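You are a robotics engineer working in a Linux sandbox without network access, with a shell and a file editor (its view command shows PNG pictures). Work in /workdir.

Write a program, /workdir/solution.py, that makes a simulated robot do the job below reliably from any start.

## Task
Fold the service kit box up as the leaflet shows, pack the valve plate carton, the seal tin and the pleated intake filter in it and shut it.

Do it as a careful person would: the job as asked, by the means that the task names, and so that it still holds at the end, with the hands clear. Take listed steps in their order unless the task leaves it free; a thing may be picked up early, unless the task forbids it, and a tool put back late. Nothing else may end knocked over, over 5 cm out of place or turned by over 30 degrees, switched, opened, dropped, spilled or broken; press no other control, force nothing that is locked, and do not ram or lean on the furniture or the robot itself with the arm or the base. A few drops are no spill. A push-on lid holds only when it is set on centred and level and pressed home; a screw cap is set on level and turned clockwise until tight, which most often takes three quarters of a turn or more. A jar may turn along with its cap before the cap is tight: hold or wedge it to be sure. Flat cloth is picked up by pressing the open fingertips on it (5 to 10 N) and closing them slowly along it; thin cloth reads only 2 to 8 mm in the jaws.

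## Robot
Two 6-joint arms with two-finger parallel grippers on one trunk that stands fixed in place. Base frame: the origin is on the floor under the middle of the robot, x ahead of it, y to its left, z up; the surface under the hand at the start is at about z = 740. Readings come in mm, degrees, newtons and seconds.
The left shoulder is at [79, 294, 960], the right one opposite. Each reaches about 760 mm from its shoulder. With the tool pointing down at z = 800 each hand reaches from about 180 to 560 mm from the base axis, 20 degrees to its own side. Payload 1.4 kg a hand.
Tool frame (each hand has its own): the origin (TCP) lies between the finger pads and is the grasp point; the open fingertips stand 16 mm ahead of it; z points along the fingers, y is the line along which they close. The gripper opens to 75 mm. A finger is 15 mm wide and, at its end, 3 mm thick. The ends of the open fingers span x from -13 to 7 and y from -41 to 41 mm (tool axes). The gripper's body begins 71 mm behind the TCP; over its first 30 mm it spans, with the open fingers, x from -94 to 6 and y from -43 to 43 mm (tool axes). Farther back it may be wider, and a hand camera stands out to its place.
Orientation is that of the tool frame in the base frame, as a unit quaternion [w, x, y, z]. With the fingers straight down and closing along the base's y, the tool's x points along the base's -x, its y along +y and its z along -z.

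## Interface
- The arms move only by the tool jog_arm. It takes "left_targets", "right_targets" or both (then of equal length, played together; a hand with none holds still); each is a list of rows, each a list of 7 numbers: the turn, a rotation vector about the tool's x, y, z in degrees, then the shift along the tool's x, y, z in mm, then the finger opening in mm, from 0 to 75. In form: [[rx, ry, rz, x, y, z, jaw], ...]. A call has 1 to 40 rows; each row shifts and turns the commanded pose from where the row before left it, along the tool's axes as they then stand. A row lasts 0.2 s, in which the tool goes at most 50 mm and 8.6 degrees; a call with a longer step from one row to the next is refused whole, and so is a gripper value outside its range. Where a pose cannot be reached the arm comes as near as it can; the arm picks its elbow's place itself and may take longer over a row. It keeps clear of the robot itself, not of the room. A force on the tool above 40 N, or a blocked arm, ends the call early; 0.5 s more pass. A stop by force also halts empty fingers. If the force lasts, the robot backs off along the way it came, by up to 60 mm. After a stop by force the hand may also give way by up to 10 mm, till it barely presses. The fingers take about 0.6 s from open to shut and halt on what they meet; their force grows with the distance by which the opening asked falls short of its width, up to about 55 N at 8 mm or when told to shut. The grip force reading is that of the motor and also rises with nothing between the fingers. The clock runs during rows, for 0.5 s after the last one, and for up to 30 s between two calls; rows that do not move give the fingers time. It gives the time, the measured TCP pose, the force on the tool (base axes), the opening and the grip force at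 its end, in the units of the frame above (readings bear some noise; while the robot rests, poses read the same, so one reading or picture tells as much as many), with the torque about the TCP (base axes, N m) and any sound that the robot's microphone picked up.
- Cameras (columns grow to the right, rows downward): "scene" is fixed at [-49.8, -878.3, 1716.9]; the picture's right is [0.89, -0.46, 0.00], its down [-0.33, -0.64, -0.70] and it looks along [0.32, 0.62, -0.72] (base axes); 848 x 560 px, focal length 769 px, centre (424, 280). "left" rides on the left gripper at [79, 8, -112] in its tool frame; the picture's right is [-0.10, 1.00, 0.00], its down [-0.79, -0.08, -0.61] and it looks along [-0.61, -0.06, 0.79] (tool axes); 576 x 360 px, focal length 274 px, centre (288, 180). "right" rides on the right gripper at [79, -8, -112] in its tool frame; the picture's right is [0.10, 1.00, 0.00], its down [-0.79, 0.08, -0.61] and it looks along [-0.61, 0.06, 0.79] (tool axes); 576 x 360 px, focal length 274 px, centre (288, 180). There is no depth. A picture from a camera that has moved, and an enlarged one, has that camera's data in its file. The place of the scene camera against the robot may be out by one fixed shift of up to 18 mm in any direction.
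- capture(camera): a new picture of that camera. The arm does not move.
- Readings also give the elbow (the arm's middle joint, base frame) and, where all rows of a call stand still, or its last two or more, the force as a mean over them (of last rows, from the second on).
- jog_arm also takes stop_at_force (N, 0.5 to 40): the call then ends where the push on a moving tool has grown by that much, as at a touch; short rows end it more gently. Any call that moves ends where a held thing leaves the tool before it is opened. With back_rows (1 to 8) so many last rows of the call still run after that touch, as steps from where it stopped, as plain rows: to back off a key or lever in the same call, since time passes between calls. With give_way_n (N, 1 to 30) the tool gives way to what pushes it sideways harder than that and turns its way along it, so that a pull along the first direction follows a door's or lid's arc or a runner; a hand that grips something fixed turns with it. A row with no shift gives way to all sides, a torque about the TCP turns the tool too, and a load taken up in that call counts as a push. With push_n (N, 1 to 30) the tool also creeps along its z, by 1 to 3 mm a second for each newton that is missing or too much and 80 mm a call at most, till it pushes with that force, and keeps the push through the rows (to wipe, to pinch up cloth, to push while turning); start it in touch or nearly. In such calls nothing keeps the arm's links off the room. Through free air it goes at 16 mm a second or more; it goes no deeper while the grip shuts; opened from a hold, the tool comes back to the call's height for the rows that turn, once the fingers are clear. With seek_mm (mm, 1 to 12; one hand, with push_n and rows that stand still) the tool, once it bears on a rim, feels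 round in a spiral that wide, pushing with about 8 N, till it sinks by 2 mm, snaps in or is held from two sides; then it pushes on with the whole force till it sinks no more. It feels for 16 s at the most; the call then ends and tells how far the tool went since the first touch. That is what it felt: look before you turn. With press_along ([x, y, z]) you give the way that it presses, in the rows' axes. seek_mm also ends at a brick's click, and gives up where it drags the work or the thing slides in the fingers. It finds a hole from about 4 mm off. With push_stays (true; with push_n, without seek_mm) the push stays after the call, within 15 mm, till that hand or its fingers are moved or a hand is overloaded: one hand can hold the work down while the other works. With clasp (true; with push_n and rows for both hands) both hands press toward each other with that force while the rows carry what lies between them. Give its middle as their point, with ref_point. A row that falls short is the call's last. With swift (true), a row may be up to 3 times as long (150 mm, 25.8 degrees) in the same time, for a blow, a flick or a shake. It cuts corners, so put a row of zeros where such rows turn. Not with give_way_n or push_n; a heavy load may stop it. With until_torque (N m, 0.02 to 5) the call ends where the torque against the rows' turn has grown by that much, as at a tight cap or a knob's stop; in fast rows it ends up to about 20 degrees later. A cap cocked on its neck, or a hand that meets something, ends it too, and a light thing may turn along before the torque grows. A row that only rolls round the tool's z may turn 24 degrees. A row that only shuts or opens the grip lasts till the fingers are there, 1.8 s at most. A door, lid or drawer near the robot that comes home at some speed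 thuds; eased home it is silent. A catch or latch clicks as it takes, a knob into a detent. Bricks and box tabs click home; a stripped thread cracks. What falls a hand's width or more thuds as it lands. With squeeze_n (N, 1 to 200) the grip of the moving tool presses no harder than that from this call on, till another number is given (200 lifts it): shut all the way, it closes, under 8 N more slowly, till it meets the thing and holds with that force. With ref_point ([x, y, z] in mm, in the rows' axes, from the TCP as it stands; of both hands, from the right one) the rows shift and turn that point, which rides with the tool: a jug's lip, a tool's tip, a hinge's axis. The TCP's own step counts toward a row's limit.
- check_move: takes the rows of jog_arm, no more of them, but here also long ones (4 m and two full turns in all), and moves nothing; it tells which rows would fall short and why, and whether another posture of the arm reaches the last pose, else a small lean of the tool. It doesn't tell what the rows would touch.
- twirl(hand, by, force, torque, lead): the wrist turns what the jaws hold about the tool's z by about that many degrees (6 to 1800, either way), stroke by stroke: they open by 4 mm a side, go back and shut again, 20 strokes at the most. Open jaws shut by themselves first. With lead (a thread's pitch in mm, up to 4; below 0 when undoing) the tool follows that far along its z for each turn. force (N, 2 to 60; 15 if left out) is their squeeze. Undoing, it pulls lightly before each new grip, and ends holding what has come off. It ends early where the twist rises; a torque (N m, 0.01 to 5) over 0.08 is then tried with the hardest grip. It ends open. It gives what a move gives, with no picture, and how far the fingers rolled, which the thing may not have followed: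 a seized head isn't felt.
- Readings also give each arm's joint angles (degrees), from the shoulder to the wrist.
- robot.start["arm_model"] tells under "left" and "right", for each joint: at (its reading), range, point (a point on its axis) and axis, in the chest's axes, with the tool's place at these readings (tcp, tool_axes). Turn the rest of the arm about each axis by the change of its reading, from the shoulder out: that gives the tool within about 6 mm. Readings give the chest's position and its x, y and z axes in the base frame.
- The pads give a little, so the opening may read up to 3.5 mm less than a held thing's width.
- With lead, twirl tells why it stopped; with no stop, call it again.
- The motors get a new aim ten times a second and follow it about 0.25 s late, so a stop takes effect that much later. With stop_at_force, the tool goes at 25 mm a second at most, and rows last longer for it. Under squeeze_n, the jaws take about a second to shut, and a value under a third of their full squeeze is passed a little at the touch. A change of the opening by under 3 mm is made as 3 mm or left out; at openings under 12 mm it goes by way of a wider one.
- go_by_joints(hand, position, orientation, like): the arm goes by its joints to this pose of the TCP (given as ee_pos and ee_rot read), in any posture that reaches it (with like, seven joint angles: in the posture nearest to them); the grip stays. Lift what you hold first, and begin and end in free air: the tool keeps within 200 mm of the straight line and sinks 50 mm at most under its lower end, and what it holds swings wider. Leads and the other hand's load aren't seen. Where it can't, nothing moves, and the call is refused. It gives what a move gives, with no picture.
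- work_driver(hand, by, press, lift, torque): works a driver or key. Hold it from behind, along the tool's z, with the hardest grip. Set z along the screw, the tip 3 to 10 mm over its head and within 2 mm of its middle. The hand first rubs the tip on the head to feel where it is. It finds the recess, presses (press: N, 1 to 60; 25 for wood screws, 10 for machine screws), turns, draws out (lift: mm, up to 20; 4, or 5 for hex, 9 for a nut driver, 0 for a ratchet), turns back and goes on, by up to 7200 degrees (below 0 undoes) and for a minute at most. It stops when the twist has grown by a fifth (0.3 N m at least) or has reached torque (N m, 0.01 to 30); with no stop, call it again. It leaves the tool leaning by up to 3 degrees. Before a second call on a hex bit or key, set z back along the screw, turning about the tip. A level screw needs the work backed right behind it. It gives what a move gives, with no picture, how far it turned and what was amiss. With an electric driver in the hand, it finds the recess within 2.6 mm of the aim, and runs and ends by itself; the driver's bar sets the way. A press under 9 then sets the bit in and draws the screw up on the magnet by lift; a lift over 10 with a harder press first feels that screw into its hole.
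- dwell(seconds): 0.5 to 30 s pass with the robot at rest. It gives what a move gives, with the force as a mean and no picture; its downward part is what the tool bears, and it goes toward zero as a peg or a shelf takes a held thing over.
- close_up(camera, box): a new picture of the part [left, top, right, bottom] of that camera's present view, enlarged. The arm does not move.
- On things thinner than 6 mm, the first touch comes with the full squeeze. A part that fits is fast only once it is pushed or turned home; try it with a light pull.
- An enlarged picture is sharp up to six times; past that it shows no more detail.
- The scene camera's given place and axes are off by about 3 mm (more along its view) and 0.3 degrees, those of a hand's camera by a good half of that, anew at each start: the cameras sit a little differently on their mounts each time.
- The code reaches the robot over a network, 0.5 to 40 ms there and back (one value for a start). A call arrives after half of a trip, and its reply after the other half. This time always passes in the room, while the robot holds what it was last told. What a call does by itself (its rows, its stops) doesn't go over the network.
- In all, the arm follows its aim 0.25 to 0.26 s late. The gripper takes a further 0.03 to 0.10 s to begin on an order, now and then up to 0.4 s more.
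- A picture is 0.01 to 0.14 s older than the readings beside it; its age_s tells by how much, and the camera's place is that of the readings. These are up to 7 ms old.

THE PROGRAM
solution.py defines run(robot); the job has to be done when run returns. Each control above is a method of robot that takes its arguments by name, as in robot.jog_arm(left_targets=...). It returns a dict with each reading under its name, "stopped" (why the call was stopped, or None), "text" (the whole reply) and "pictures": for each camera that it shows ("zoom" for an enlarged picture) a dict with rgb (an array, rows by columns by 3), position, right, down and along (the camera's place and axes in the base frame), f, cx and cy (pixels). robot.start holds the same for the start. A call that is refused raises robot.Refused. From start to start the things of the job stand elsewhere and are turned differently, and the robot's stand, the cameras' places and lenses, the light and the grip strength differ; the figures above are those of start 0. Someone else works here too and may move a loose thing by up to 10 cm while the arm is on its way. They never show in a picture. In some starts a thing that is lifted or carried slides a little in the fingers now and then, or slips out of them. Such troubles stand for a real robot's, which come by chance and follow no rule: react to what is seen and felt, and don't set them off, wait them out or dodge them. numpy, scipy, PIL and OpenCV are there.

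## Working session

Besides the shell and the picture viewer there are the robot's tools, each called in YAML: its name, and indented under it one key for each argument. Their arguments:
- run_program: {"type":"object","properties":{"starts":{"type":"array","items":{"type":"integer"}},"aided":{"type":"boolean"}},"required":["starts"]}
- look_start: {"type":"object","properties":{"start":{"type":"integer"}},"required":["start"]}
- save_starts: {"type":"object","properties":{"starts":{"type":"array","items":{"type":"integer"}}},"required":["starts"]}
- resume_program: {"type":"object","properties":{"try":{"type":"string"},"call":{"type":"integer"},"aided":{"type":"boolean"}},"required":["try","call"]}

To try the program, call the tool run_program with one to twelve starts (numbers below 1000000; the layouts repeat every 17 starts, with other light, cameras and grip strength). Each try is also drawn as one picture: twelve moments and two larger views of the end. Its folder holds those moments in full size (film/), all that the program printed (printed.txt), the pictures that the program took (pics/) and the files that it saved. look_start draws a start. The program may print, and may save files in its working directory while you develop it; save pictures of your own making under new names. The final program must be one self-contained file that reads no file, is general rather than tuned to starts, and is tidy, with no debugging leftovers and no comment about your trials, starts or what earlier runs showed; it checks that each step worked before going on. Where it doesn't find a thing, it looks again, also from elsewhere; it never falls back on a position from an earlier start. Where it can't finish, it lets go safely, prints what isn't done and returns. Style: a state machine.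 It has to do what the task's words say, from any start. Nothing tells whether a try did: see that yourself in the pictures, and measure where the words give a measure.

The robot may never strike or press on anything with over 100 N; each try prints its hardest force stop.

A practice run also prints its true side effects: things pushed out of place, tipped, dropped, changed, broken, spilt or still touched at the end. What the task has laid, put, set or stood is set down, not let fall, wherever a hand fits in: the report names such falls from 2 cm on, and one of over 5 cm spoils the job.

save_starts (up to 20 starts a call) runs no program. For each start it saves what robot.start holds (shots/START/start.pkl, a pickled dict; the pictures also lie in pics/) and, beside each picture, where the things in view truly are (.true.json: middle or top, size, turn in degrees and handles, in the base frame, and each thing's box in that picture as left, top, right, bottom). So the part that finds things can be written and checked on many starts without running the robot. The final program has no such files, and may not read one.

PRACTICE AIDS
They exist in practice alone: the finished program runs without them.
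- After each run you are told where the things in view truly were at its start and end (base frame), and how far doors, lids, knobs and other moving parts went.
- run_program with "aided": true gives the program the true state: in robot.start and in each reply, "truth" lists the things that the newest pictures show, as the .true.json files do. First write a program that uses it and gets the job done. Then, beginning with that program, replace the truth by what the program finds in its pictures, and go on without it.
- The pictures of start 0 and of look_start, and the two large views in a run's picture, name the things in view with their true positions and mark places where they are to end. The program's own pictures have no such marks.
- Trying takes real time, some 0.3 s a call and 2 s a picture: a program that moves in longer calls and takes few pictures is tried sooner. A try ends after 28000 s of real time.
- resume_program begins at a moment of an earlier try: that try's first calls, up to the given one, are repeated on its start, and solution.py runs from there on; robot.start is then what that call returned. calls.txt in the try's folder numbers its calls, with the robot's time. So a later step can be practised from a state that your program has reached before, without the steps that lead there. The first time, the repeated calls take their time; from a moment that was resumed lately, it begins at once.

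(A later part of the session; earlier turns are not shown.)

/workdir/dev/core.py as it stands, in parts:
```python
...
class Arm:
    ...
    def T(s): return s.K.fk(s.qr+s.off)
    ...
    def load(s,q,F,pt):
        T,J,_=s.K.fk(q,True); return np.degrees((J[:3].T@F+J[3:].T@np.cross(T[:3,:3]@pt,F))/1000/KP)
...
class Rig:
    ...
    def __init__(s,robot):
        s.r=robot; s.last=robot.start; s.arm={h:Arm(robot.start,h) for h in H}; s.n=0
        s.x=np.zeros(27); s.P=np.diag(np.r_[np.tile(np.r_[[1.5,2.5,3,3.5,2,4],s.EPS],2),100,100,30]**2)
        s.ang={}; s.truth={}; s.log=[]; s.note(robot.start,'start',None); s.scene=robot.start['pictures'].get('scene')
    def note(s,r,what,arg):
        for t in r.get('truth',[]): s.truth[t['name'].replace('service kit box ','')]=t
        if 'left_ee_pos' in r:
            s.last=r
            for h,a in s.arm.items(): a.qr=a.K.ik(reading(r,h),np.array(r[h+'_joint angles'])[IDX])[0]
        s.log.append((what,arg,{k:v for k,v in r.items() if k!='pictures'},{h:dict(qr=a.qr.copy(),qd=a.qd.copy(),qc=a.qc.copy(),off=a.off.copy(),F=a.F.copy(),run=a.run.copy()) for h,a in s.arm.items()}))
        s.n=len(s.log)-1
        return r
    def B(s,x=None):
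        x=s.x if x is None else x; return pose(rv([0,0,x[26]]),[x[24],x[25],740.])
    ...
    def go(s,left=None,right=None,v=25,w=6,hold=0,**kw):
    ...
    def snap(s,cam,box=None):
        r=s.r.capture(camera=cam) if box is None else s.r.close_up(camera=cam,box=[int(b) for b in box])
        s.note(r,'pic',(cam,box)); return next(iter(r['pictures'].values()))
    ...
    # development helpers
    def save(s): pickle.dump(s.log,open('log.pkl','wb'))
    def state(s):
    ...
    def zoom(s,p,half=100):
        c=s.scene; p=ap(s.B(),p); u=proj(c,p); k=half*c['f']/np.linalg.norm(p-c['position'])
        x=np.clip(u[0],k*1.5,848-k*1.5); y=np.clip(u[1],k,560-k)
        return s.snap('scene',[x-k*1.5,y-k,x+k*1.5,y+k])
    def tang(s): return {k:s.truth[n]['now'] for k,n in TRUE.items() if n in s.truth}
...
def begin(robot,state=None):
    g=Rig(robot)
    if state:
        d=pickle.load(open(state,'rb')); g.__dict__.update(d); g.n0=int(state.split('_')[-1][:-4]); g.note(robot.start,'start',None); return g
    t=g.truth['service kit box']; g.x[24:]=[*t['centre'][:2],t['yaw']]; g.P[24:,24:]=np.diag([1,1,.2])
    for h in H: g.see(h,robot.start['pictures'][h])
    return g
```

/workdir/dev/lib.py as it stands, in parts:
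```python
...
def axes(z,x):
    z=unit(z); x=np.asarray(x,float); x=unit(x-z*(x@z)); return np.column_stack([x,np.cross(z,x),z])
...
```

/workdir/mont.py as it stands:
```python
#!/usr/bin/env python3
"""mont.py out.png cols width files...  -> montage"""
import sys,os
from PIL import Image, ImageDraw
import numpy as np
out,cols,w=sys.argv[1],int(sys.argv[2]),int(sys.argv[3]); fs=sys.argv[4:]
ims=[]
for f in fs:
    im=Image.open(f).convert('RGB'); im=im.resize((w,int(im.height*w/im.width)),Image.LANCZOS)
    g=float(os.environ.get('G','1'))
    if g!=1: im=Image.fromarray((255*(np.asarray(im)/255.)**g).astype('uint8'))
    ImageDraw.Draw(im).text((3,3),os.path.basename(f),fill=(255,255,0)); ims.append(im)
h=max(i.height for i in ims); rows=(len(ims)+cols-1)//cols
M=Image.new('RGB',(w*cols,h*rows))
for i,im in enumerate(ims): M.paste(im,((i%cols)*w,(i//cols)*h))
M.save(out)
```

```bash
cd /workdir; ls runs/011_start6/pics; cat runs/011_start6/calls.txt | cut -c1-150; G=0.6 python mont.py v/a.png 2 700 $(ls runs/011_start6/pics/*.png | tail -6 | head -4)
```

```text
016_right.json
016_right.png
019_zoom.json
019_zoom.png
020_right.json
020_right.png
025_zoom.json
025_zoom.png
026_right.json
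026_right.png
031_zoom.json
031_zoom.png
032_right.json
032_right.png
1 4.2 s jog_arm
2 4.2 s capture
3 4.3 s capture
4 5.8 s jog_arm
5 5.8 s capture
6 7.0 s jog_arm
7 8.0 s jog_arm
8 8.9 s jog_arm
9 9.8 s jog_arm
10 11.6 s jog_arm
11 11.6 s close_up
12 11.6 s capture
13 12.9 s jog_arm
14 14.3 s jog_arm
15 14.3 s close_up
16 14.3 s capture
17 15.3 s jog_arm
18 16.6 s jog_arm
19 18.4 s jog_arm
20 18.5 s close_up
21 18.5 s capture
22 20.4 s jog_arm
23 21.9 s jog_arm
24 23.7 s jog_arm
25 23.7 s close_up
26 23.7 s capture
27 24.9 s jog_arm
28 29.4 s dwell
```

View /workdir/v/a.png

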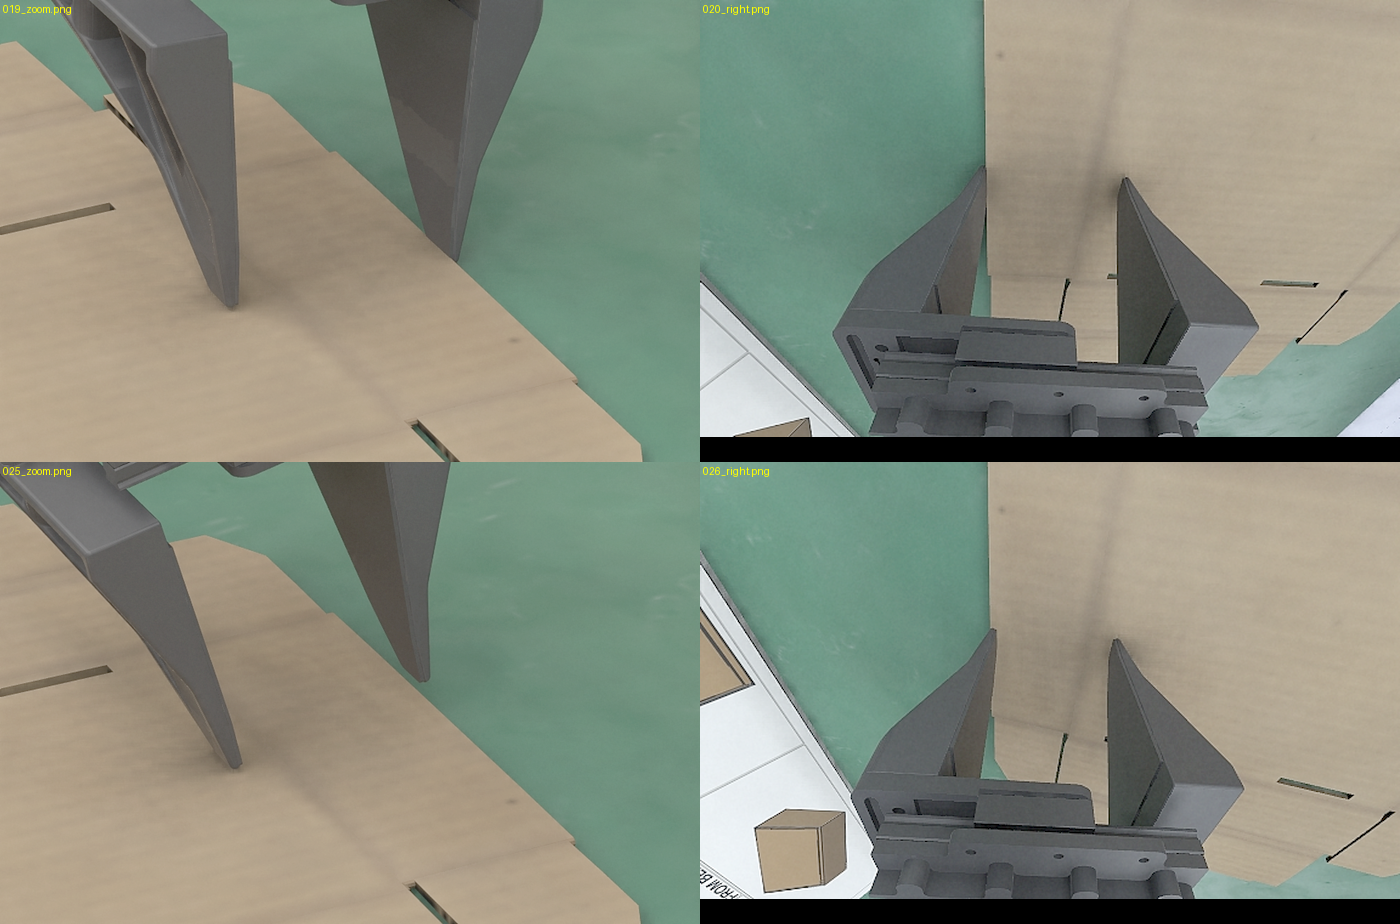

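```bash
cd /workdir; cat > solution.py <<'E'
import sys; sys.path.insert(0,'/workdir/dev')
from core import *
def run(robot):
    g=begin(robot,'/workdir/runs/008_start6/state_12.pkl')
    try: main(g)
    except RuntimeError: pass
    g.save()
def main(g):
    W=g.way; h='right'; go=lambda ws,**k:g.go(**{h:ws},**k)
    zl,xl=[0,0,-1],[0,1,0]; S=-1
    sg=np.sign(axes(zl,xl)[0,1])*S
    def P(t,jaw,F,k=-1,z=5,cmd=None,x=68):
        t=np.radians(t); w=W([S*x,0,z],[S*np.sin(t),0,-np.cos(t)],xl,F=[0,0,-F],jaw=jaw if cmd is None else cmd,pt=[0,-sg*jaw/2,16]); w.pt=np.array([0,k*sg*jaw/2,16]); return w
    def tips(tag):
        a=g.arm[h]; j=g.last[h+'_finger_gap']; p=ap(inv(g.B())@a.T(),[[0,-sg*j/2,16],[0,sg*j/2,16]])
        print(tag,g.n,p[:,[0,2]].ravel(),'gap',j,'ff',g.last[h+'_finger_force'],'F',g.B()[:3,:3].T@g.last[h+'_force'],{k:v for k,v in g.tang().items() if abs(v)>.3}); return abs(p[0,0])
    for N,F,ths in ((15,20,(5,10,15,20,30)),(15,20,(30,)),(25,25,(10,20,30))):
        print('---',N,F)
        go(P(-4,75,0,0,x=66,z=15),hold=1,squeeze_n=200)
        go(P(-4,75,F,0.2,x=66),w=3,hold=2); tips('tilt')
        go(P(-4,66,F,0,cmd=50),hold=3,squeeze_n=N); x=tips('cl')
        def L(th):
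            e=np.array([88.5+48.5*np.cos(np.radians(th))-x,0,48.5*np.sin(np.radians(th))-3]); jaw=np.linalg.norm(e)
            return P(np.degrees(np.arctan2(e[2],e[0])),jaw,F,cmd=jaw-12,x=x)
        for th in ths:
            go([L(t) for t in (np.arange(5,th+1,5) if len(ths)==1 else [th])],w=5); tips(f'th{th}')
        if g.tang()['side-']>15: break
    g.zoom([S*110,0,20],60); g.snap(h)
    for th in (40,50,60,70):
        go(L(th),w=5); tips(f'th{th}')
    g.zoom([S*110,0,20],60); g.snap(h)
    go(P(30,75,5,x=x),w=3,hold=1); tips(f'open')
    g.note(g.r.dwell(seconds=4),'dwell',5); tips('wait')
E
```

```text
(no output)
```

resume_program:
  try: "008_start6"
  call: 12
  aided: true

```text
start 6: the program ran to its end; ended at 40 s after 22 calls; force stops 0; side effects: kit box is still touched; picture: runs/012_start6/film.png
truly, at the start (base frame, mm): service kit box middle [384.0, -87.0, 741.0], turned 168.0 degrees; valve plate carton middle [414.0, -471.0, 749.0], turned 103.0 degrees; service kit box inside top [383.0, -89.0, 743.0], turned 168.0 degrees; seal tin middle [338.0, 272.0, 750.0], turned 96.0 degrees; pleated intake filter middle [457.0, 211.0, 751.0], turned 125.0 degrees; service kit box lid middle [345.0, -270.0, 741.0], turned to 0.0 degrees (shut 90.0, open 0.0); service kit box back wall middle [364.0, -181.0, 741.0], turned to -0.0 degrees (shut 90.0, open 0.0); service kit box right front ear middle [295.0, 31.0, 741.0], turned to -0.0 degrees (shut 90.0, open 0.0); service kit box right lid wing middle [247.0, -252.0, 741.0], turned to 0.0 degrees (shut 90.0, open 0.0); service kit box right back ear middle [256.0, -158.0, 741.0], turned to 0.0 degrees (shut 90.0, open 0.0); service kit box inner wall middle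 [414.0, 60.0, 741.0], turned to 0.0 degrees (shut 90.0, open 0.0); service kit box wall top middle [409.0, 33.0, 741.0], turned to -0.0 degrees (shut 90.0, open 0.0); service kit box lid flap middle [328.0, -354.0, 741.0], turned to 0.0 degrees (shut 90.0, open 0.0); service kit box left lid wing middle [443.0, -293.0, 741.0], turned to 0.0 degrees (shut 90.0, open 0.0); service kit box front wall middle [403.0, 7.0, 741.0], turned to -0.0 degrees (shut 90.0, open 0.0); service kit box left back ear middle [472.0, -203.0, 741.0], turned to 0.0 degrees (shut 90.0, open 0.0)
truly, at the end (base frame, mm): service kit box middle [381.0, -87.0, 741.0], turned 169.0 degrees; valve plate carton middle [414.0, -471.0, 749.0], turned 103.0 degrees; service kit box inside top [380.0, -88.0, 743.0], turned 169.0 degrees; seal tin middle [338.0, 272.0, 750.0], turned 96.0 degrees; pleated intake filter middle [457.0, 211.0, 751.0], turned 125.0 degrees; service kit box left side middle [486.0, -108.0, 754.0], turned to 30.6 degrees (shut 90.0, open 0.0); service kit box left front ear middle [505.0, -13.0, 754.0], turned to 0.0 degrees (shut 90.0, open 0.0); service kit box left back ear middle [467.0, -201.0, 754.0], turned to 0.0 degrees (shut 90.0, open 0.0); service kit box front wall middle [399.0, 7.0, 742.0], turned to 0.2 degrees (shut 90.0, open 0.0); service kit box back wall middle [362.0, -181.0, 742.0], turned to 0.1 degrees (shut 90.0, open 0.0); service kit box wall top middle [405.0, 34.0, 742.0], turned to -0.0 degrees (shut 90.0, open 0.0); service kit box inner wall middle [410.0, 60.0, 742.0], turned to -0.0 degrees (shut 90.0, open 0.0); service kit box left lid wing middle [441.0, -292.0, 742.0], turned to 0.0 degrees (shut 90.0, open 0.0); service kit box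 right side middle [272.0, -65.0, 742.0], turned to 0.0 degrees (shut 90.0, open 0.0); service kit box lid middle [344.0, -269.0, 742.0], turned to -0.1 degrees (shut 90.0, open 0.0); service kit box right front ear middle [291.0, 31.0, 742.0], turned to 0.0 degrees (shut 90.0, open 0.0)
truly, parts that move: service kit box lid turns from 90 (shut) to 0 (open) degrees: 0 at the start, -0.1 to 0 on the way, -0.1 at the end; service kit box back wall turns from 90 (shut) to 0 (open) degrees: -0 at the start, -0 to 0.1 on the way, 0.1 at the end; service kit box right front ear turns from 90 (shut) to 0 (open) degrees: -0 at the start, -0 to -0 on the way, 0 at the end; service kit box right lid wing turns from 90 (shut) to 0 (open) degrees: 0 at the start, 0 to 0 on the way, 0 at the end; service kit box right back ear turns from 90 (shut) to 0 (open) degrees: 0 at the start, 0 to 0 on the way, 0 at the end; service kit box inner wall turns from 90 (shut) to 0 (open) degrees: 0 at the start, 0 to 0 on the way, -0 at the end; service kit box wall top turns from 90 (shut) to 0 (open) degrees: -0 at the start, -0 to -0 on the way, -0 at the end; service kit box lid flap turns from 90 (shut) to 0 (open) degrees: 0 at the start, 0 to 0 on the way, 0 at the end
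--- 15 20
tilt 2 [ -65.3    6.7 -139.9    1.4] gap 74.7 ff 0.0 F [-0.8 -3.9 22.3] {}
cl 3 [ -75.4    6.  -138.     3.3] gap 62.7 ff 9.4 F [ 0.1  0.7 17.3] {}
th5 4 [ -75.5    6.3 -137.9    7.7] gap 62.4 ff 16.2 F [-4.4 -5.2 18.1] {'side-': 4.9}
th10 5 [ -74.9    6.6 -136.8   11.6] gap 62.1 ff 14.7 F [-3.3 -3.4 18.2] {'side-': 9.5}
th15 6 [ -74.6    6.5 -135.7   15.6] gap 61.8 ff 12.3 F [-3.5 -3.9 18.2] {'side-': 14.6}
th20 7 [ -74.2    6.6 -134.3   19.6] gap 61.5 ff 10.2 F [-4.1 -2.8 17.7] {'side-': 19.7}
th30 8 [ -80.     6.9 -125.7   24.3] gap 48.9 ff 0.0 F [-1.2 -0.2 15.7] {'side-': 8.7}
--- 15 20
tilt 10 [ -64.7    7.1 -139.2    1.6] gap 74.7 ff 0.0 F [-1.1 -3.3 23.2] {'side-': 8.7}
cl 11 [ -76.7    6.1 -137.2    3.4] gap 60.6 ff 11.9 F [-4.2 -4.3 18.1] {'side-': 8.7}
th30 12 [ -84.4    7.  -127.8   24.5] gap 46.8 ff 4.6 F [-1.4  0.2 15.6] {'side-': 33.7}
th40 15 [ -85.1    7.  -123.7   29. ] gap 44.4 ff 4.1 F [-4.9 -3.9 16. ] {'side-': 40.1}
th50 16 [ -84.3    6.8 -119.    33.9] gap 44.1 ff 14.9 F [-4.8 -0.4 15.1] {'side-': 48.5}
th60 17 [ -81.6    4.4 -112.    36. ] gap 43.8 ff 12.9 F [-3.6 -0.8 19.6] {'side-': 57.1}
th70 18 [ -81.1    4.1 -105.9   39.8] gap 43.5 ff 11.5 F [-4.8 -1.6 19.9] {'side-': 66.3}
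open 21 [ -88.2    9.4 -150.7   49.6] gap 74.4 ff 0.1 F [2.9 4.5 6.3] {'side-': 30.6}
wait 22 [ -88.     9.3 -150.8   49.3] gap 74.4 ff 0.1 F [1.  4.  6.1] {'side-': 30.6}
```

```bash
cd /workdir; python - <<'E'
import re
s=open('dev/core.py').read()
s=s.replace("        s.n=len(s.log)-1\n","        s.n=len(s.log)-1+s.n0\n        s.snaps[s.n]=pickle.dumps({k:v for k,v in s.__dict__.items() if k not in('r','log','snaps','scene','last','n0')})\n")
s=s.replace("for h in H}; s.n=0\n","for h in H}; s.n=0; s.n0=0; s.snaps={}\n")
s=s.replace("    def save(s): pickle.dump(s.log,open('log.pkl','wb'))","    def save(s): pickle.dump(s.log,open('log.pkl','wb')); pickle.dump((s.snaps,{k:v for k,v in s.scene.items() if k!='rgb'}),open('snaps.pkl','wb'))")
s=s.replace('''o=f'{tag} #{s.n+getattr(s,"n0",0)}\'''',"o=f'{tag} #{s.n}'")
s+='''
def again(robot,run,call):
    g=Rig(robot); snaps,scene=pickle.load(open(f'/workdir/runs/{run}/snaps.pkl','rb'))
    g.__dict__.update(pickle.loads(snaps[call])); g.scene=scene; g.n0=call; g.log=[]; g.snaps=snaps; g.note(robot.start,'start',None); return g
'''
open('dev/core.py','w').write(s)
E
cat > solution.py <<'E'
import sys; sys.path.insert(0,'/workdir/dev')
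from core import *
def run(robot):
    g=begin(robot,'/workdir/runs/008_start6/state_12.pkl')
    try: main(g)
    except RuntimeError: pass
    g.save()
def main(g):
    W=g.way; h='right'; go=lambda ws,**k:g.go(**{h:ws},**k)
    zl,xl=[0,0,-1],[0,1,0]; S=-1
    sg=np.sign(axes(zl,xl)[0,1])*S
    def P(t,jaw,F,k=-1,z=5,cmd=None,x=68):
        t=np.radians(t); w=W([S*x,0,z],[S*np.sin(t),0,-np.cos(t)],xl,F=[0,0,-F],jaw=jaw if cmd is None else cmd,pt=[0,-sg*jaw/2,16]); w.pt=np.array([0,k*sg*jaw/2,16]); return w
    def tips(tag):
        a=g.arm[h]; j=g.last[h+'_finger_gap']; p=ap(inv(g.B())@a.T(),[[0,-sg*j/2,16],[0,sg*j/2,16]]); t=g.truth['service kit box']
        print(tag,g.n,p[:,[0,2]].ravel(),'gap',j,'ff',g.last[h+'_finger_force'],'F',g.B()[:3,:3].T@g.last[h+'_force'],{k:v for k,v in g.tang().items() if abs(v)>.6},t['centre'],t['yaw']); return abs(p[0,0])
    N,F=15,20
    go(P(-4,75,F,0.2,x=66),w=3,hold=2); tips('tilt')
    go(P(-4,66,F,0,cmd=50),hold=3,squeeze_n=N); x=tips('cl')
    def L(th):
        e=np.array([88.5+48.5*np.cos(np.radians(th))-x,0,48.5*np.sin(np.radians(th))-3]); jaw=np.linalg.norm(e)
        return P(np.degrees(np.arctan2(e[2],e[0])),jaw,F,cmd=jaw-12,x=x)
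    go([L(t) for t in range(5,46,5)],w=5); tips('45')
    go([P(30,40,F,x=x,cmd=30),P(20,25,F,x=x+2,cmd=15),P(10,12,10,x=x+4,cmd=0),P(0,3,5,x=84,cmd=0)],w=4,hold=2); tips('90')
    g.zoom([S*90,0,20],70); g.snap(h)
    def Q(th,jaw,r=12):
        t=np.radians(th); d=np.array([S*np.cos(t),0,np.sin(t)]); return W(np.array([S*86.5,0,3])+r*d,-d,xl,jaw=jaw)
    def free(th):
        go([Q(th,12),Q(th,12,65)],hold=2); tips('free')
    def take(th):
        go([Q(th,40,65),Q(th,40,25)]); go(Q(th,0,25),hold=2); tips('take')
    go(P(0,75,0,x=60,z=10),hold=2); tips('open')
    def shut(): go([P(0,75,10,x=62,z=6)],hold=1);go([P(0,75,15,x=70,z=6),P(10,40,15,x=76,z=6,cmd=30),P(5,20,15,x=78,z=6,cmd=10),P(0,3,5,x=84,cmd=0)],v=8,w=4,hold=2); tips('90')
    shut(); g.note(g.r.dwell(seconds=20),'dwell',5); go(P(0,75,0,x=60,z=10),hold=2); tips('open after 20s')
    for th in (110,130,150):
        shut(); go([Q(t,0) for t in range(90,th+1,10)],hold=1); tips(f'over{th}'); g.zoom([S*90,0,20],70)
        go([Q(t,0) for t in range(th,89,-10)]); go(P(0,75,0,x=60,z=10),hold=2); tips('open')
E
```

```text
(no output)
```

resume_program:
  try: "008_start6"
  call: 12
  aided: true

```text
start 6: the program ran to its end; ended at 78 s after 29 calls; force stops 0; side effects: kit box left side is still touched; picture: runs/013_start6/film.png
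truly, at the start (base frame, mm): service kit box middle [384.0, -87.0, 741.0], turned 168.0 degrees; valve plate carton middle [414.0, -471.0, 749.0], turned 103.0 degrees; service kit box inside top [383.0, -89.0, 743.0], turned 168.0 degrees; seal tin middle [338.0, 272.0, 750.0], turned 96.0 degrees; pleated intake filter middle [457.0, 211.0, 751.0], turned 125.0 degrees; service kit box lid middle [345.0, -270.0, 741.0], turned to 0.0 degrees (shut 90.0, open 0.0); service kit box back wall middle [364.0, -181.0, 741.0], turned to -0.0 degrees (shut 90.0, open 0.0); service kit box right front ear middle [295.0, 31.0, 741.0], turned to -0.0 degrees (shut 90.0, open 0.0); service kit box right lid wing middle [247.0, -252.0, 741.0], turned to 0.0 degrees (shut 90.0, open 0.0); service kit box right back ear middle [256.0, -158.0, 741.0], turned to 0.0 degrees (shut 90.0, open 0.0); service kit box inner wall middle [414.0, 60.0, 741.0], turned to 0.0 degrees (shut 90.0, open 0.0); service kit box wall top middle [409.0, 33.0, 741.0], turned to -0.0 degrees (shut 90.0, open 0.0); service kit box lid flap middle [328.0, -354.0, 741.0], turned to 0.0 degrees (shut 90.0, open 0.0); service kit box left lid wing middle [443.0, -293.0, 741.0], turned to 0.0 degrees (shut 90.0, open 0.0); service kit box front wall middle [403.0, 7.0, 741.0], turned to -0.0 degrees (shut 90.0, open 0.0); service kit box left back ear middle [472.0, -203.0, 741.0], turned to 0.0 degrees (shut 90.0, open 0.0)
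truly, at the end (base frame, mm): service kit box middle [423.0, -87.0, 741.0], turned 163.0 degrees; valve plate carton middle [414.0, -471.0, 749.0], turned 103.0 degrees; service kit box inside top [422.0, -89.0, 743.0], turned 163.0 degrees; seal tin middle [338.0, 272.0, 750.0], turned 96.0 degrees; pleated intake filter middle [457.0, 211.0, 751.0], turned 125.0 degrees; service kit box left side middle [528.0, -120.0, 745.0], turned to 7.6 degrees (shut 90.0, open 0.0); service kit box front wall middle [451.0, 4.0, 742.0], turned to 0.0 degrees (shut 90.0, open 0.0); service kit box left front ear middle [557.0, -27.0, 745.0], turned to 0.1 degrees (shut 90.0, open 0.0); service kit box left back ear middle [500.0, -211.0, 745.0], turned to 0.1 degrees (shut 90.0, open 0.0); service kit box back wall middle [394.0, -179.0, 742.0], turned to 0.0 degrees (shut 90.0, open 0.0); service kit box wall top middle [459.0, 31.0, 742.0], turned to -0.0 degrees (shut 90.0, open 0.0); service kit box inner wall middle [467.0, 56.0, 742.0], turned to -0.0 degrees (shut 90.0, open 0.0); service kit box right side middle [317.0, -54.0, 742.0], turned to 0.1 degrees (shut 90.0, open 0.0); service kit box right front ear middle [346.0, 39.0, 742.0], turned to 0.1 degrees (shut 90.0, open 0.0); service kit box right back ear middle [289.0, -145.0, 742.0], turned to 0.1 degrees (shut 90.0, open 0.0); service kit box lid middle [367.0, -265.0, 742.0], turned to -0.0 degrees (shut 90.0, open 0.0)
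truly, parts that move: service kit box lid turns from 90 (shut) to 0 (open) degrees: 0 at the start, -0.1 to 0 on the way, -0 at the end; service kit box back wall turns from 90 (shut) to 0 (open) degrees: -0 at the start, -0 to 0.1 on the way, 0 at the end; service kit box right front ear turns from 90 (shut) to 0 (open) degrees: -0 at the start, -0 to 0.1 on the way, 0.1 at the end; service kit box right lid wing turns from 90 (shut) to 0 (open) degrees: 0 at the start, 0 to 0 on the way, 0 at the end; service kit box right back ear turns from 90 (shut) to 0 (open) degrees: 0 at the start, 0 to 0.1 on the way, 0.1 at the end; service kit box inner wall turns from 90 (shut) to 0 (open) degrees: 0 at the start, 0 to 0 on the way, -0 at the end; service kit box wall top turns from 90 (shut) to 0 (open) degrees: -0 at the start, -0 to -0 on the way, -0 at the end; service kit box lid flap turns from 90 (shut) to 0 (open) degrees: 0 at the start, 0 to 0 on the way, 0 at the end
tilt 13 [ -67.8    6.4 -142.4    2. ] gap 74.7 ff 0.1 F [ 7.5  5.  22.1] {} [384.0, -87.0, 741.0] 168.0
cl 14 [ -75.4    5.8 -137.4    3.1] gap 62.1 ff 13.4 F [ 0.2  0.5 17.3] {} [384.0, -87.0, 741.0] 168.0
45 15 [ -80.7    6.8 -117.5   30.4] gap 43.8 ff 0.1 F [-3.6 -2.1 15.6] {'side-': 16.0} [382.0, -87.0, 741.0] 168.0
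90 16 [-92.    8.6 -92.    8.6] gap 0.0 ff 0.6 F [6.5 5.1 6.5] {'side-': 10.1} [382.0, -87.0, 741.0] 168.0
open 19 [ -58.8   15.1 -133.5   14.6] gap 74.7 ff 0.1 F [9.1 7.5 2.1] {'side-': 12.0} [405.0, -84.0, 742.0] 164.0
90 21 [ -68.6    7.7 -102.5    7.8] gap 33.9 ff 1.6 F [6.8 5.  7.1] {'side-': 9.4} [405.0, -85.0, 741.0] 164.0
open after 20s 23 [ -59.1   11.6 -133.8   11.5] gap 74.7 ff 0.0 F [10.   6.6  1.8] {'side-': 8.7} [414.0, -85.0, 741.0] 163.0
90 25 [ -68.1    7.8 -104.4    7.9] gap 36.3 ff 2.3 F [4.8 2.8 9.1] {'side-': 8.7} [415.0, -85.0, 741.0] 163.0
over110 26 [-80.   14.3 -83.6  15.6] gap 3.9 ff 0.0 F [-6.  -5.1 -2.4] {'side-': 8.7} [415.0, -85.0, 741.0] 163.0
open 29 [ -60.6   10.7 -135.3   10.9] gap 74.7 ff 0.0 F [9.8 6.7 2.4] {'side-': 7.9} [418.0, -86.0, 741.0] 163.0
90 31 [ -68.3    7.6 -106.4    7.7] gap 38.1 ff 2.4 F [6.1 5.3 9.4] {'side-': 8.4} [419.0, -86.0, 741.0] 163.0
over130 32 [-77.4  15.5 -77.4  15.5] gap 0.0 ff 0.0 F [ 0.1 -1.1  1.9] {'side-': 8.4} [419.0, -86.0, 741.0] 163.0
open 35 [ -61.6   10.4 -136.6   10.8] gap 75.0 ff 0.1 F [10.4  7.2  2. ] {'side-': 8.0} [419.0, -86.0, 741.0] 163.0
90 37 [ -67.6    7.9 -108.4    8.1] gap 40.8 ff 0.0 F [7.1 5.9 7.5] {'side-': 8.0} [420.0, -87.0, 741.0] 163.0
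over150 38 [-75.5  10.2 -75.5  10.2] gap 0.0 ff 5.3 F [ 0.4 -0.7  3.8] {'side-': 8.0} [420.0, -87.0, 741.0] 163.0
open 41 [ -61.8   10.  -136.8   10.4] gap 75.0 ff 0.0 F [9.2 7.1 2.8] {'side-': 7.6} [423.0, -87.0, 741.0] 163.0
```

```bash
cd /workdir; cat > solution.py <<'E'
import sys; sys.path.insert(0,'/workdir/dev')
from core import *
def run(robot):
    g=again(robot,'013_start6',14)
    try: main(g)
    except RuntimeError: pass
    g.save()
def main(g):
    W=g.way; h='right'; go=lambda ws,**k:g.go(**{h:ws},**k)
    zl,xl=[0,0,-1],[0,1,0]; S=-1
    sg=np.sign(axes(zl,xl)[0,1])*S
    def P(t,jaw,F,k=-1,z=5,cmd=None,x=68):
        t=np.radians(t); w=W([S*x,0,z],[S*np.sin(t),0,-np.cos(t)],xl,F=[0,0,-F],jaw=jaw if cmd is None else cmd,pt=[0,-sg*jaw/2,16]); w.pt=np.array([0,k*sg*jaw/2,16]); return w
    def tips(tag,least=0):
        a=g.arm[h]; j=g.last[h+'_finger_gap']; p=ap(inv(g.B())@a.T(),[[0,-sg*j/2,16],[0,sg*j/2,16]]); t=g.truth['service kit box']
        print(tag,g.n,p[:,[0,2]].ravel(),'gap',j,'ff',g.last[h+'_finger_force'],'F',g.B()[:3,:3].T@g.last[h+'_force'],{k:v for k,v in g.tang().items() if abs(v)>.6},t['centre'],t['yaw'])
        if g.tang()['side-']<least: raise RuntimeError
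        g.x[24:]=[*t['centre'][:2],t['yaw']]
        return abs(p[0,0])
    N,F=15,22; x=76
    def L(th,x):
        e=np.array([88.5+48.5*np.cos(np.radians(th))-x,0,48.5*np.sin(np.radians(th))-3]); jaw=np.linalg.norm(e)
        return P(np.degrees(np.arctan2(e[2],e[0])),jaw,F,cmd=0,x=x)
    for th in (10,20,30,40,50,60):
        go([L(th-5,x),L(th,x)],w=5); x=tips(th,th-8)
    go([P(35,35,F,x=x,cmd=0),P(20,20,F,x=x,cmd=0),P(10,10,10,x=x,cmd=0),P(0,3,5,x=84,cmd=0)],w=4,hold=2); tips('90',75)
    g.zoom([S*90,0,20],70); g.snap(h)
    def Q(th,jaw,r=12):
        t=np.radians(th); d=np.array([S*np.cos(t),0,np.sin(t)]); return W(np.array([S*86.5,0,3])+r*d,-d,xl,jaw=jaw)
    def opn(tag): go([P(0,30,5,x=75,cmd=30),P(0,75,5,x=65,z=8)],hold=2); tips(tag)
    opn('open')
    def shut(): go([P(0,75,15,x=66,z=6)],hold=1);go([P(10,55,15,x=72,z=6,cmd=50),P(15,40,15,x=76,z=6,cmd=30),P(10,20,15,x=78,z=6,cmd=10),P(0,3,5,x=84,cmd=0)],v=8,w=4,hold=2); tips('90',75)
    shut(); g.note(g.r.dwell(seconds=20),'dwell',5); opn('open after 20s')
    for th in (110,130,150):
        shut(); go([Q(t,0) for t in range(90,th+1,10)],hold=1); tips(f'over{th}',th-15); g.zoom([S*90,0,20],70)
        go([Q(t,0) for t in range(th,89,-10)]); opn('open')
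E
```

```text
(no output)
```

resume_program:
  try: "013_start6"
  call: 14
  aided: true

```text
start 6: the program ran to its end; ended at 20 s after 4 calls; force stops 0; side effects: kit box is still touched; picture: runs/014_start6/film.png
truly, at the start (base frame, mm): service kit box middle [384.0, -87.0, 741.0], turned 168.0 degrees; valve plate carton middle [414.0, -471.0, 749.0], turned 103.0 degrees; service kit box inside top [383.0, -89.0, 743.0], turned 168.0 degrees; seal tin middle [338.0, 272.0, 750.0], turned 96.0 degrees; pleated intake filter middle [457.0, 211.0, 751.0], turned 125.0 degrees; service kit box lid middle [345.0, -270.0, 741.0], turned to 0.0 degrees (shut 90.0, open 0.0); service kit box back wall middle [364.0, -181.0, 741.0], turned to -0.0 degrees (shut 90.0, open 0.0); service kit box right front ear middle [295.0, 31.0, 741.0], turned to -0.0 degrees (shut 90.0, open 0.0); service kit box right lid wing middle [247.0, -252.0, 741.0], turned to 0.0 degrees (shut 90.0, open 0.0); service kit box right back ear middle [256.0, -158.0, 741.0], turned to 0.0 degrees (shut 90.0, open 0.0); service kit box inner wall middle [414.0, 60.0, 741.0], turned to 0.0 degrees (shut 90.0, open 0.0); service kit box wall top middle [409.0, 33.0, 741.0], turned to -0.0 degrees (shut 90.0, open 0.0); service kit box lid flap middle [328.0, -354.0, 741.0], turned to 0.0 degrees (shut 90.0, open 0.0); service kit box left lid wing middle [443.0, -293.0, 741.0], turned to 0.0 degrees (shut 90.0, open 0.0); service kit box front wall middle [403.0, 7.0, 741.0], turned to -0.0 degrees (shut 90.0, open 0.0); service kit box left back ear middle [472.0, -203.0, 741.0], turned to 0.0 degrees (shut 90.0, open 0.0)
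truly, at the end (base frame, mm): service kit box middle [383.0, -87.0, 741.0], turned 168.0 degrees; valve plate carton middle [414.0, -471.0, 749.0], turned 103.0 degrees; service kit box inside top [382.0, -89.0, 743.0], turned 168.0 degrees; seal tin middle [338.0, 272.0, 750.0], turned 96.0 degrees; pleated intake filter middle [457.0, 211.0, 751.0], turned 125.0 degrees; service kit box left side middle [491.0, -109.0, 745.0], turned to 9.4 degrees (shut 90.0, open 0.0); service kit box left front ear middle [510.0, -14.0, 745.0], turned to 0.0 degrees (shut 90.0, open 0.0); service kit box left back ear middle [471.0, -203.0, 745.0], turned to 0.0 degrees (shut 90.0, open 0.0); service kit box front wall middle [402.0, 7.0, 742.0], turned to -0.0 degrees (shut 90.0, open 0.0); service kit box back wall middle [363.0, -181.0, 741.0], turned to 0.1 degrees (shut 90.0, open 0.0); service kit box wall top middle [407.0, 34.0, 742.0], turned to -0.0 degrees (shut 90.0, open 0.0); service kit box inner wall middle [413.0, 60.0, 742.0], turned to -0.0 degrees (shut 90.0, open 0.0); service kit box left lid wing middle [442.0, -293.0, 742.0], turned to 0.0 degrees (shut 90.0, open 0.0); service kit box right side middle [274.0, -65.0, 742.0], turned to 0.1 degrees (shut 90.0, open 0.0); service kit box lid middle [345.0, -270.0, 742.0], turned to -0.1 degrees (shut 90.0, open 0.0); service kit box right front ear middle [294.0, 31.0, 742.0], turned to 0.0 degrees (shut 90.0, open 0.0)
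truly, parts that move: service kit box lid turns from 90 (shut) to 0 (open) degrees: 0 at the start, -0.1 to 0 on the way, -0.1 at the end; service kit box back wall turns from 90 (shut) to 0 (open) degrees: -0 at the start, -0 to 0.1 on the way, 0.1 at the end; service kit box right front ear turns from 90 (shut) to 0 (open) degrees: -0 at the start, -0 to -0 on the way, 0 at the end; service kit box right lid wing turns from 90 (shut) to 0 (open) degrees: 0 at the start, 0 to 0 on the way, 0 at the end; service kit box right back ear turns from 90 (shut) to 0 (open) degrees: 0 at the start, 0 to 0 on the way, 0 at the end; service kit box inner wall turns from 90 (shut) to 0 (open) degrees: 0 at the start, 0 to 0 on the way, -0 at the end; service kit box wall top turns from 90 (shut) to 0 (open) degrees: -0 at the start, -0 to -0 on the way, -0 at the end; service kit box lid flap turns from 90 (shut) to 0 (open) degrees: 0 at the start, 0 to 0 on the way, 0 at the end
10 15 [ -75.2    6.  -136.5   10.9] gap 61.5 ff 10.4 F [-4.7 -2.3 21.4] {'side-': 9.5} [384.0, -87.0, 741.0] 168.0
20 16 [ -74.7    6.3 -133.9   19.4] gap 60.6 ff 13.0 F [-4.5 -2.1 20.6] {'side-': 20.0} [384.0, -87.0, 741.0] 168.0
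30 17 [ -78.8    6.6 -129.6   26. ] gap 54.3 ff 5.1 F [-2.7 -1.8 17.7] {'side-': 27.8} [383.0, -87.0, 741.0] 168.0
40 18 [ -81.9    6.1 -111.3   22.4] gap 33.6 ff 0.1 F [-2.  -1.7 18. ] {'side-': 9.4} [383.0, -87.0, 741.0] 168.0
```

```bash
cd /workdir; python - <<'E'
s=open('solution.py').read()
s=s.replace("again(robot,'013_start6',14)","again(robot,'014_start6',16)")
s=s.replace("""    for th in (10,20,30,40,50,60):
""","""    go(P(12,75,5,x=70),hold=1); tips('rel')
    go([P(0,75,0,x=66,z=10),P(-4,75,F,0,x=66)],hold=1); tips('down')
    go(P(-4,64,F,0,cmd=0),hold=3,squeeze_n=10); x=tips('cl')
    def L(th,x):
        th-=8; e=np.array([88.5+48.5*np.cos(np.radians(th))-x,0,48.5*np.sin(np.radians(th))-3]); jaw=np.linalg.norm(e)
        return P(np.degrees(np.arctan2(e[2],e[0])),jaw,F,cmd=0,x=x)
    for th in (20,30,40,50,60):
""")
open('solution.py','w').write(s)
E
```

```text
(no output)
```

resume_program:
  try: "014_start6"
  call: 16
  aided: true

```text
start 6: the program ran to its end; ended at 26 s after 6 calls; force stops 0; side effects: kit box is still touched; kit box left side is still touched; picture: runs/015_start6/film.png
truly, at the start (base frame, mm): service kit box middle [384.0, -87.0, 741.0], turned 168.0 degrees; valve plate carton middle [414.0, -471.0, 749.0], turned 103.0 degrees; service kit box inside top [383.0, -89.0, 743.0], turned 168.0 degrees; seal tin middle [338.0, 272.0, 750.0], turned 96.0 degrees; pleated intake filter middle [457.0, 211.0, 751.0], turned 125.0 degrees; service kit box lid middle [345.0, -270.0, 741.0], turned to 0.0 degrees (shut 90.0, open 0.0); service kit box back wall middle [364.0, -181.0, 741.0], turned to -0.0 degrees (shut 90.0, open 0.0); service kit box right front ear middle [295.0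, 31.0, 741.0], turned to -0.0 degrees (shut 90.0, open 0.0); service kit box right lid wing middle [247.0, -252.0, 741.0], turned to 0.0 degrees (shut 90.0, open 0.0); service kit box right back ear middle [256.0, -158.0, 741.0], turned to 0.0 degrees (shut 90.0, open 0.0); service kit box inner wall middle [414.0, 60.0, 741.0], turned to 0.0 degrees (shut 90.0, open 0.0); service kit box wall top middle [409.0, 33.0, 741.0], turned to -0.0 degrees (shut 90.0, open 0.0); service kit box lid flap middle [328.0, -354.0, 741.0], turned to 0.0 degrees (shut 90.0, open 0.0); service kit box left lid wing middle [443.0, -293.0, 741.0], turned to 0.0 degrees (shut 90.0, open 0.0); service kit box front wall middle [403.0, 7.0, 741.0], turned to -0.0 degrees (shut 90.0, open 0.0); service kit box left back ear middle [472.0, -203.0, 741.0], turned to 0.0 degrees (shut 90.0, open 0.0)
truly, at the end (base frame, mm): service kit box middle [384.0, -87.0, 741.0], turned 168.0 degrees; valve plate carton middle [414.0, -471.0, 749.0], turned 103.0 degrees; service kit box inside top [384.0, -89.0, 743.0], turned 168.0 degrees; seal tin middle [338.0, 272.0, 750.0], turned 96.0 degrees; pleated intake filter middle [457.0, 211.0, 751.0], turned 125.0 degrees; service kit box left side middle [489.0, -109.0, 754.0], turned to 30.6 degrees (shut 90.0, open 0.0); service kit box left front ear middle [509.0, -14.0, 754.0], turned to 0.0 degrees (shut 90.0, open 0.0); service kit box left back ear middle [470.0, -202.0, 754.0], turned to 0.0 degrees (shut 90.0, open 0.0); service kit box front wall middle [404.0, 7.0, 742.0], turned to 0.1 degrees (shut 90.0, open 0.0); service kit box back wall middle [365.0, -181.0, 741.0], turned to 0.1 degrees (shut 90.0, open 0.0); service kit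 box wall top middle [409.0, 33.0, 742.0], turned to -0.0 degrees (shut 90.0, open 0.0); service kit box inner wall middle [415.0, 60.0, 742.0], turned to -0.0 degrees (shut 90.0, open 0.0); service kit box left lid wing middle [444.0, -293.0, 742.0], turned to 0.1 degrees (shut 90.0, open 0.0); service kit box right side middle [276.0, -65.0, 742.0], turned to 0.1 degrees (shut 90.0, open 0.0); service kit box lid middle [347.0, -270.0, 742.0], turned to -0.1 degrees (shut 90.0, open 0.0); service kit box right front ear middle [296.0, 31.0, 742.0], turned to 0.1 degrees (shut 90.0, open 0.0)
truly, parts that move: service kit box lid turns from 90 (shut) to 0 (open) degrees: 0 at the start, -0.1 to 0 on the way, -0.1 at the end; service kit box back wall turns from 90 (shut) to 0 (open) degrees: -0 at the start, -0 to 0.1 on the way, 0.1 at the end; service kit box right front ear turns from 90 (shut) to 0 (open) degrees: -0 at the start, -0 to 0.1 on the way, 0.1 at the end; service kit box right lid wing turns from 90 (shut) to 0 (open) degrees: 0 at the start, 0 to 0 on the way, 0 at the end; service kit box right back ear turns from 90 (shut) to 0 (open) degrees: 0 at the start, 0 to 0 on the way, 0 at the end; service kit box inner wall turns from 90 (shut) to 0 (open) degrees: 0 at the start, 0 to 0 on the way, -0 at the end; service kit box wall top turns from 90 (shut) to 0 (open) degrees: -0 at the start, -0 to -0 on the way, -0 at the end; service kit box lid flap turns from 90 (shut) to 0 (open) degrees: 0 at the start, 0 to 0 on the way, 0 at the end
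rel 17 [ -77.6    8.4 -150.3   25.8] gap 74.7 ff 0.1 F [4.9 4.6 5.8] {'side-': 4.1} [384.0, -87.0, 741.0] 168.0
down 18 [ -74.4    5.3 -149.     2.2] gap 74.7 ff 0.1 F [ 3.4  2.1 22.5] {'side-': 4.1} [384.0, -87.0, 741.0] 168.0
cl 19 [ -75.2    5.7 -138.7    3.1] gap 63.6 ff 7.6 F [-0.5  0.6 18.4] {'side-': 4.1} [385.0, -87.0, 741.0] 168.0
20 20 [ -76.3    6.4 -136.3   12.8] gap 60.3 ff 8.0 F [-3.8 -2.9 19.5] {'side-': 16.0} [385.0, -87.0, 741.0] 168.0
30 21 [ -78.     6.5 -133.4   20.9] gap 57.3 ff 7.8 F [-3.2 -2.4 19.6] {'side-': 22.5} [385.0, -87.0, 741.0] 168.0
40 22 [ -81.1    6.6 -128.5   27. ] gap 51.6 ff 6.2 F [-3.3 -1.2 18.1] {'side-': 30.6} [384.0, -87.0, 741.0] 168.0
```

```bash
cd /workdir; python - <<'E'
s=open('solution.py').read()
s=s.replace("again(robot,'014_start6',16)","again(robot,'015_start6',22)")
s=s.replace("P(12,75,5,x=70)","P(18,75,5,x=70)").replace("th-=8;","th-=12;").replace("in (20,30,40,50,60)","in (30,45,60)").replace("tips(th,th-8)","tips(th,th-16)")
s=s.replace("go([L(th-5,x),L(th,x)],w=5)","go([L(th-10,x),L(th-5,x),L(th,x)],w=5)")
open('solution.py','w').write(s)
E
```

```text
(no output)
```

resume_program:
  try: "015_start6"
  call: 22
  aided: true

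```text
start 6: the program ran to its end; ended at 41 s after 7 calls; force stops 0; side effects: kit box left side is still touched; picture: runs/016_start6/film.png
truly, at the start (base frame, mm): service kit box middle [384.0, -87.0, 741.0], turned 168.0 degrees; valve plate carton middle [414.0, -471.0, 749.0], turned 103.0 degrees; service kit box inside top [383.0, -89.0, 743.0], turned 168.0 degrees; seal tin middle [338.0, 272.0, 750.0], turned 96.0 degrees; pleated intake filter middle [457.0, 211.0, 751.0], turned 125.0 degrees; service kit box lid middle [345.0, -270.0, 741.0], turned to 0.0 degrees (shut 90.0, open 0.0); service kit box back wall middle [364.0, -181.0, 741.0], turned to -0.0 degrees (shut 90.0, open 0.0); service kit box right front ear middle [295.0, 31.0, 741.0], turned to -0.0 degrees (shut 90.0, open 0.0); service kit box right lid wing middle [247.0, -252.0, 741.0], turned to 0.0 degrees (shut 90.0, open 0.0); service kit box right back ear middle [256.0, -158.0, 741.0], turned to 0.0 degrees (shut 90.0, open 0.0); service kit box inner wall middle [414.0, 60.0, 741.0], turned to 0.0 degrees (shut 90.0, open 0.0); service kit box wall top middle [409.0, 33.0, 741.0], turned to -0.0 degrees (shut 90.0, open 0.0); service kit box lid flap middle [328.0, -354.0, 741.0], turned to 0.0 degrees (shut 90.0, open 0.0); service kit box left lid wing middle [443.0, -293.0, 741.0], turned to 0.0 degrees (shut 90.0, open 0.0); service kit box front wall middle [403.0, 7.0, 741.0], turned to -0.0 degrees (shut 90.0, open 0.0); service kit box left back ear middle [472.0, -203.0, 741.0], turned to 0.0 degrees (shut 90.0, open 0.0)
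truly, at the end (base frame, mm): service kit box middle [377.0, -88.0, 742.0], turned 170.0 degrees; valve plate carton middle [414.0, -471.0, 749.0], turned 103.0 degrees; service kit box inside top [377.0, -90.0, 743.0], turned 170.0 degrees; seal tin middle [338.0, 272.0, 750.0], turned 96.0 degrees; pleated intake filter middle [457.0, 211.0, 751.0], turned 125.0 degrees; service kit box left side middle [485.0, -108.0, 750.0], turned to 20.9 degrees (shut 90.0, open 0.0); service kit box left front ear middle [502.0, -12.0, 750.0], turned to 0.0 degrees (shut 90.0, open 0.0); service kit box left back ear middle [468.0, -202.0, 750.0], turned to 0.0 degrees (shut 90.0, open 0.0); service kit box front wall middle [395.0, 6.0, 742.0], turned to 0.2 degrees (shut 90.0, open 0.0); service kit box back wall middle [360.0, -183.0, 742.0], turned to 0.0 degrees (shut 90.0, open 0.0); service kit box wall top middle [399.0, 33.0, 742.0], turned to -0.0 degrees (shut 90.0, open 0.0); service kit box inner wall middle [404.0, 59.0, 742.0], turned to -0.0 degrees (shut 90.0, open 0.0); service kit box left lid wing middle [442.0, -292.0, 742.0], turned to 0.1 degrees (shut 90.0, open 0.0); service kit box right side middle [269.0, -69.0, 742.0], turned to 0.1 degrees (shut 90.0, open 0.0); service kit box lid middle [344.0, -272.0, 742.0], turned to -0.0 degrees (shut 90.0, open 0.0); service kit box right front ear middle [286.0, 27.0, 742.0], turned to 0.2 degrees (shut 90.0, open 0.0)
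truly, parts that move: service kit box lid turns from 90 (shut) to 0 (open) degrees: 0 at the start, -0.1 to 0 on the way, -0 at the end; service kit box back wall turns from 90 (shut) to 0 (open) degrees: -0 at the start, -0 to 0.1 on the way, 0 at the end; service kit box right front ear turns from 90 (shut) to 0 (open) degrees: -0 at the start, -0 to 0.2 on the way, 0.2 at the end; service kit box right lid wing turns from 90 (shut) to 0 (open) degrees: 0 at the start, 0 to 0 on the way, 0 at the end; service kit box right back ear turns from 90 (shut) to 0 (open) degrees: 0 at the start, 0 to 0 on the way, 0 at the end; service kit box inner wall turns from 90 (shut) to 0 (open) degrees: 0 at the start, 0 to 0 on the way, -0 at the end; service kit box wall top turns from 90 (shut) to 0 (open) degrees: -0 at the start, -0 to -0 on the way, -0 at the end; service kit box lid flap turns from 90 (shut) to 0 (open) degrees: 0 at the start, 0 to 0 on the way, 0 at the end
rel 23 [ -84.7    9.  -154.5   35.8] gap 74.7 ff 0.1 F [4.2 4.6 4.4] {'side-': 10.7} [384.0, -87.0, 741.0] 168.0
down 24 [ -77.5    5.2 -152.2    2.3] gap 74.7 ff 0.0 F [ 4.4  2.3 21.2] {'side-': 10.7} [384.0, -87.0, 741.0] 168.0
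cl 25 [ -77.8    6.  -139.2    3.4] gap 61.5 ff 6.8 F [-5.2 -4.6 20. ] {'side-': 10.7} [385.0, -87.0, 741.0] 168.0
30 26 [ -81.3    6.5 -133.3   17.3] gap 53.1 ff 9.3 F [-4.  -3.1 19.6] {'side-': 27.9} [385.0, -87.0, 741.0] 168.0
45 27 [ -86.7    6.6 -126.4   25.7] gap 44.1 ff 15.6 F [-2.3 -0.7 17.1] {'side-': 39.6} [384.0, -87.0, 741.0] 169.0
60 28 [ -84.7    4.3 -117.2   33.6] gap 43.8 ff 11.2 F [-1.2 -0.  20.1] {'side-': 56.3} [383.0, -87.0, 741.0] 169.0
90 29 [ -90.5   10.8 -129.1   14.1] gap 38.7 ff 3.7 F [3.7 4.9 5.4] {'side-': 20.9} [377.0, -88.0, 741.0] 170.0
```

```bash
cd /workdir; cat > solution.py <<'E'
import sys; sys.path.insert(0,'/workdir/dev')
from core import *
def run(robot):
    g=again(robot,'016_start6',28)
    try: main(g)
    except RuntimeError: pass
    g.save()
def main(g):
    W=g.way; h='right'; go=lambda ws,**k:g.go(**{h:ws},**k)
    zl,xl=[0,0,-1],[0,1,0]; S=-1
    sg=np.sign(axes(zl,xl)[0,1])*S
    def P(t,jaw,F,k=-1,z=5,cmd=None,x=68):
        t=np.radians(t); w=W([S*x,0,z],[S*np.sin(t),0,-np.cos(t)],xl,F=[0,0,-F],jaw=jaw if cmd is None else cmd,pt=[0,-sg*jaw/2,16]); w.pt=np.array([0,k*sg*jaw/2,16]); return w
    def tips(tag,least=0):
        a=g.arm[h]; j=g.last[h+'_finger_gap']; p=ap(inv(g.B())@a.T(),[[0,-sg*j/2,16],[0,sg*j/2,16]]); t=g.truth['service kit box']
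        print(tag,g.n,p[:,[0,2]].ravel(),'gap',j,'ff',g.last[h+'_finger_force'],'F',g.B()[:3,:3].T@g.last[h+'_force'],{k:v for k,v in g.tang().items() if abs(v)>.6},t['centre'],t['yaw'])
        if g.tang()['side-']<least: raise RuntimeError
        g.x[24:]=[*t['centre'][:2],t['yaw']]
        return abs(p[0,0])
    F=15
    go([P(40,75,0,x=65,z=15)],hold=1); tips('rel')
    def shut():
        go([P(0,75,0,x=62,z=12),P(0,75,F,0,x=62)],hold=1); tips('down')
        for t,j in ((0,66),(8,60),(15,50),(15,40),(10,25)):
            go([P(t,j,F,x=66,cmd=j)],v=8,w=4,squeeze_n=12); tips(f'{t} {j}')
        go([P(5,12,5,x=76,cmd=12),P(0,3,5,x=84,cmd=0)],v=8,w=4,hold=2); tips('90',75)
    shut()
    g.zoom([S*90,0,20],70); g.snap(h)
    def Q(th,jaw,r=12):
        t=np.radians(th); d=np.array([S*np.cos(t),0,np.sin(t)]); return W(np.array([S*86.5,0,3])+r*d,-d,xl,jaw=jaw)
    def opn(tag): go([P(0,30,0,x=72,z=10,cmd=30),P(0,75,0,x=62,z=12)],hold=2); tips(tag)
    opn('open')
    shut(); g.note(g.r.dwell(seconds=20),'dwell',5); opn('open after 20s')
    for th in (110,130,150):
        shut(); go([Q(t,0) for t in range(90,th+1,10)],hold=1); tips(f'over{th}',th-15); g.zoom([S*90,0,20],70)
        go([Q(t,0) for t in range(th,89,-10)]); opn('open')
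E
```

```text
(no output)
```

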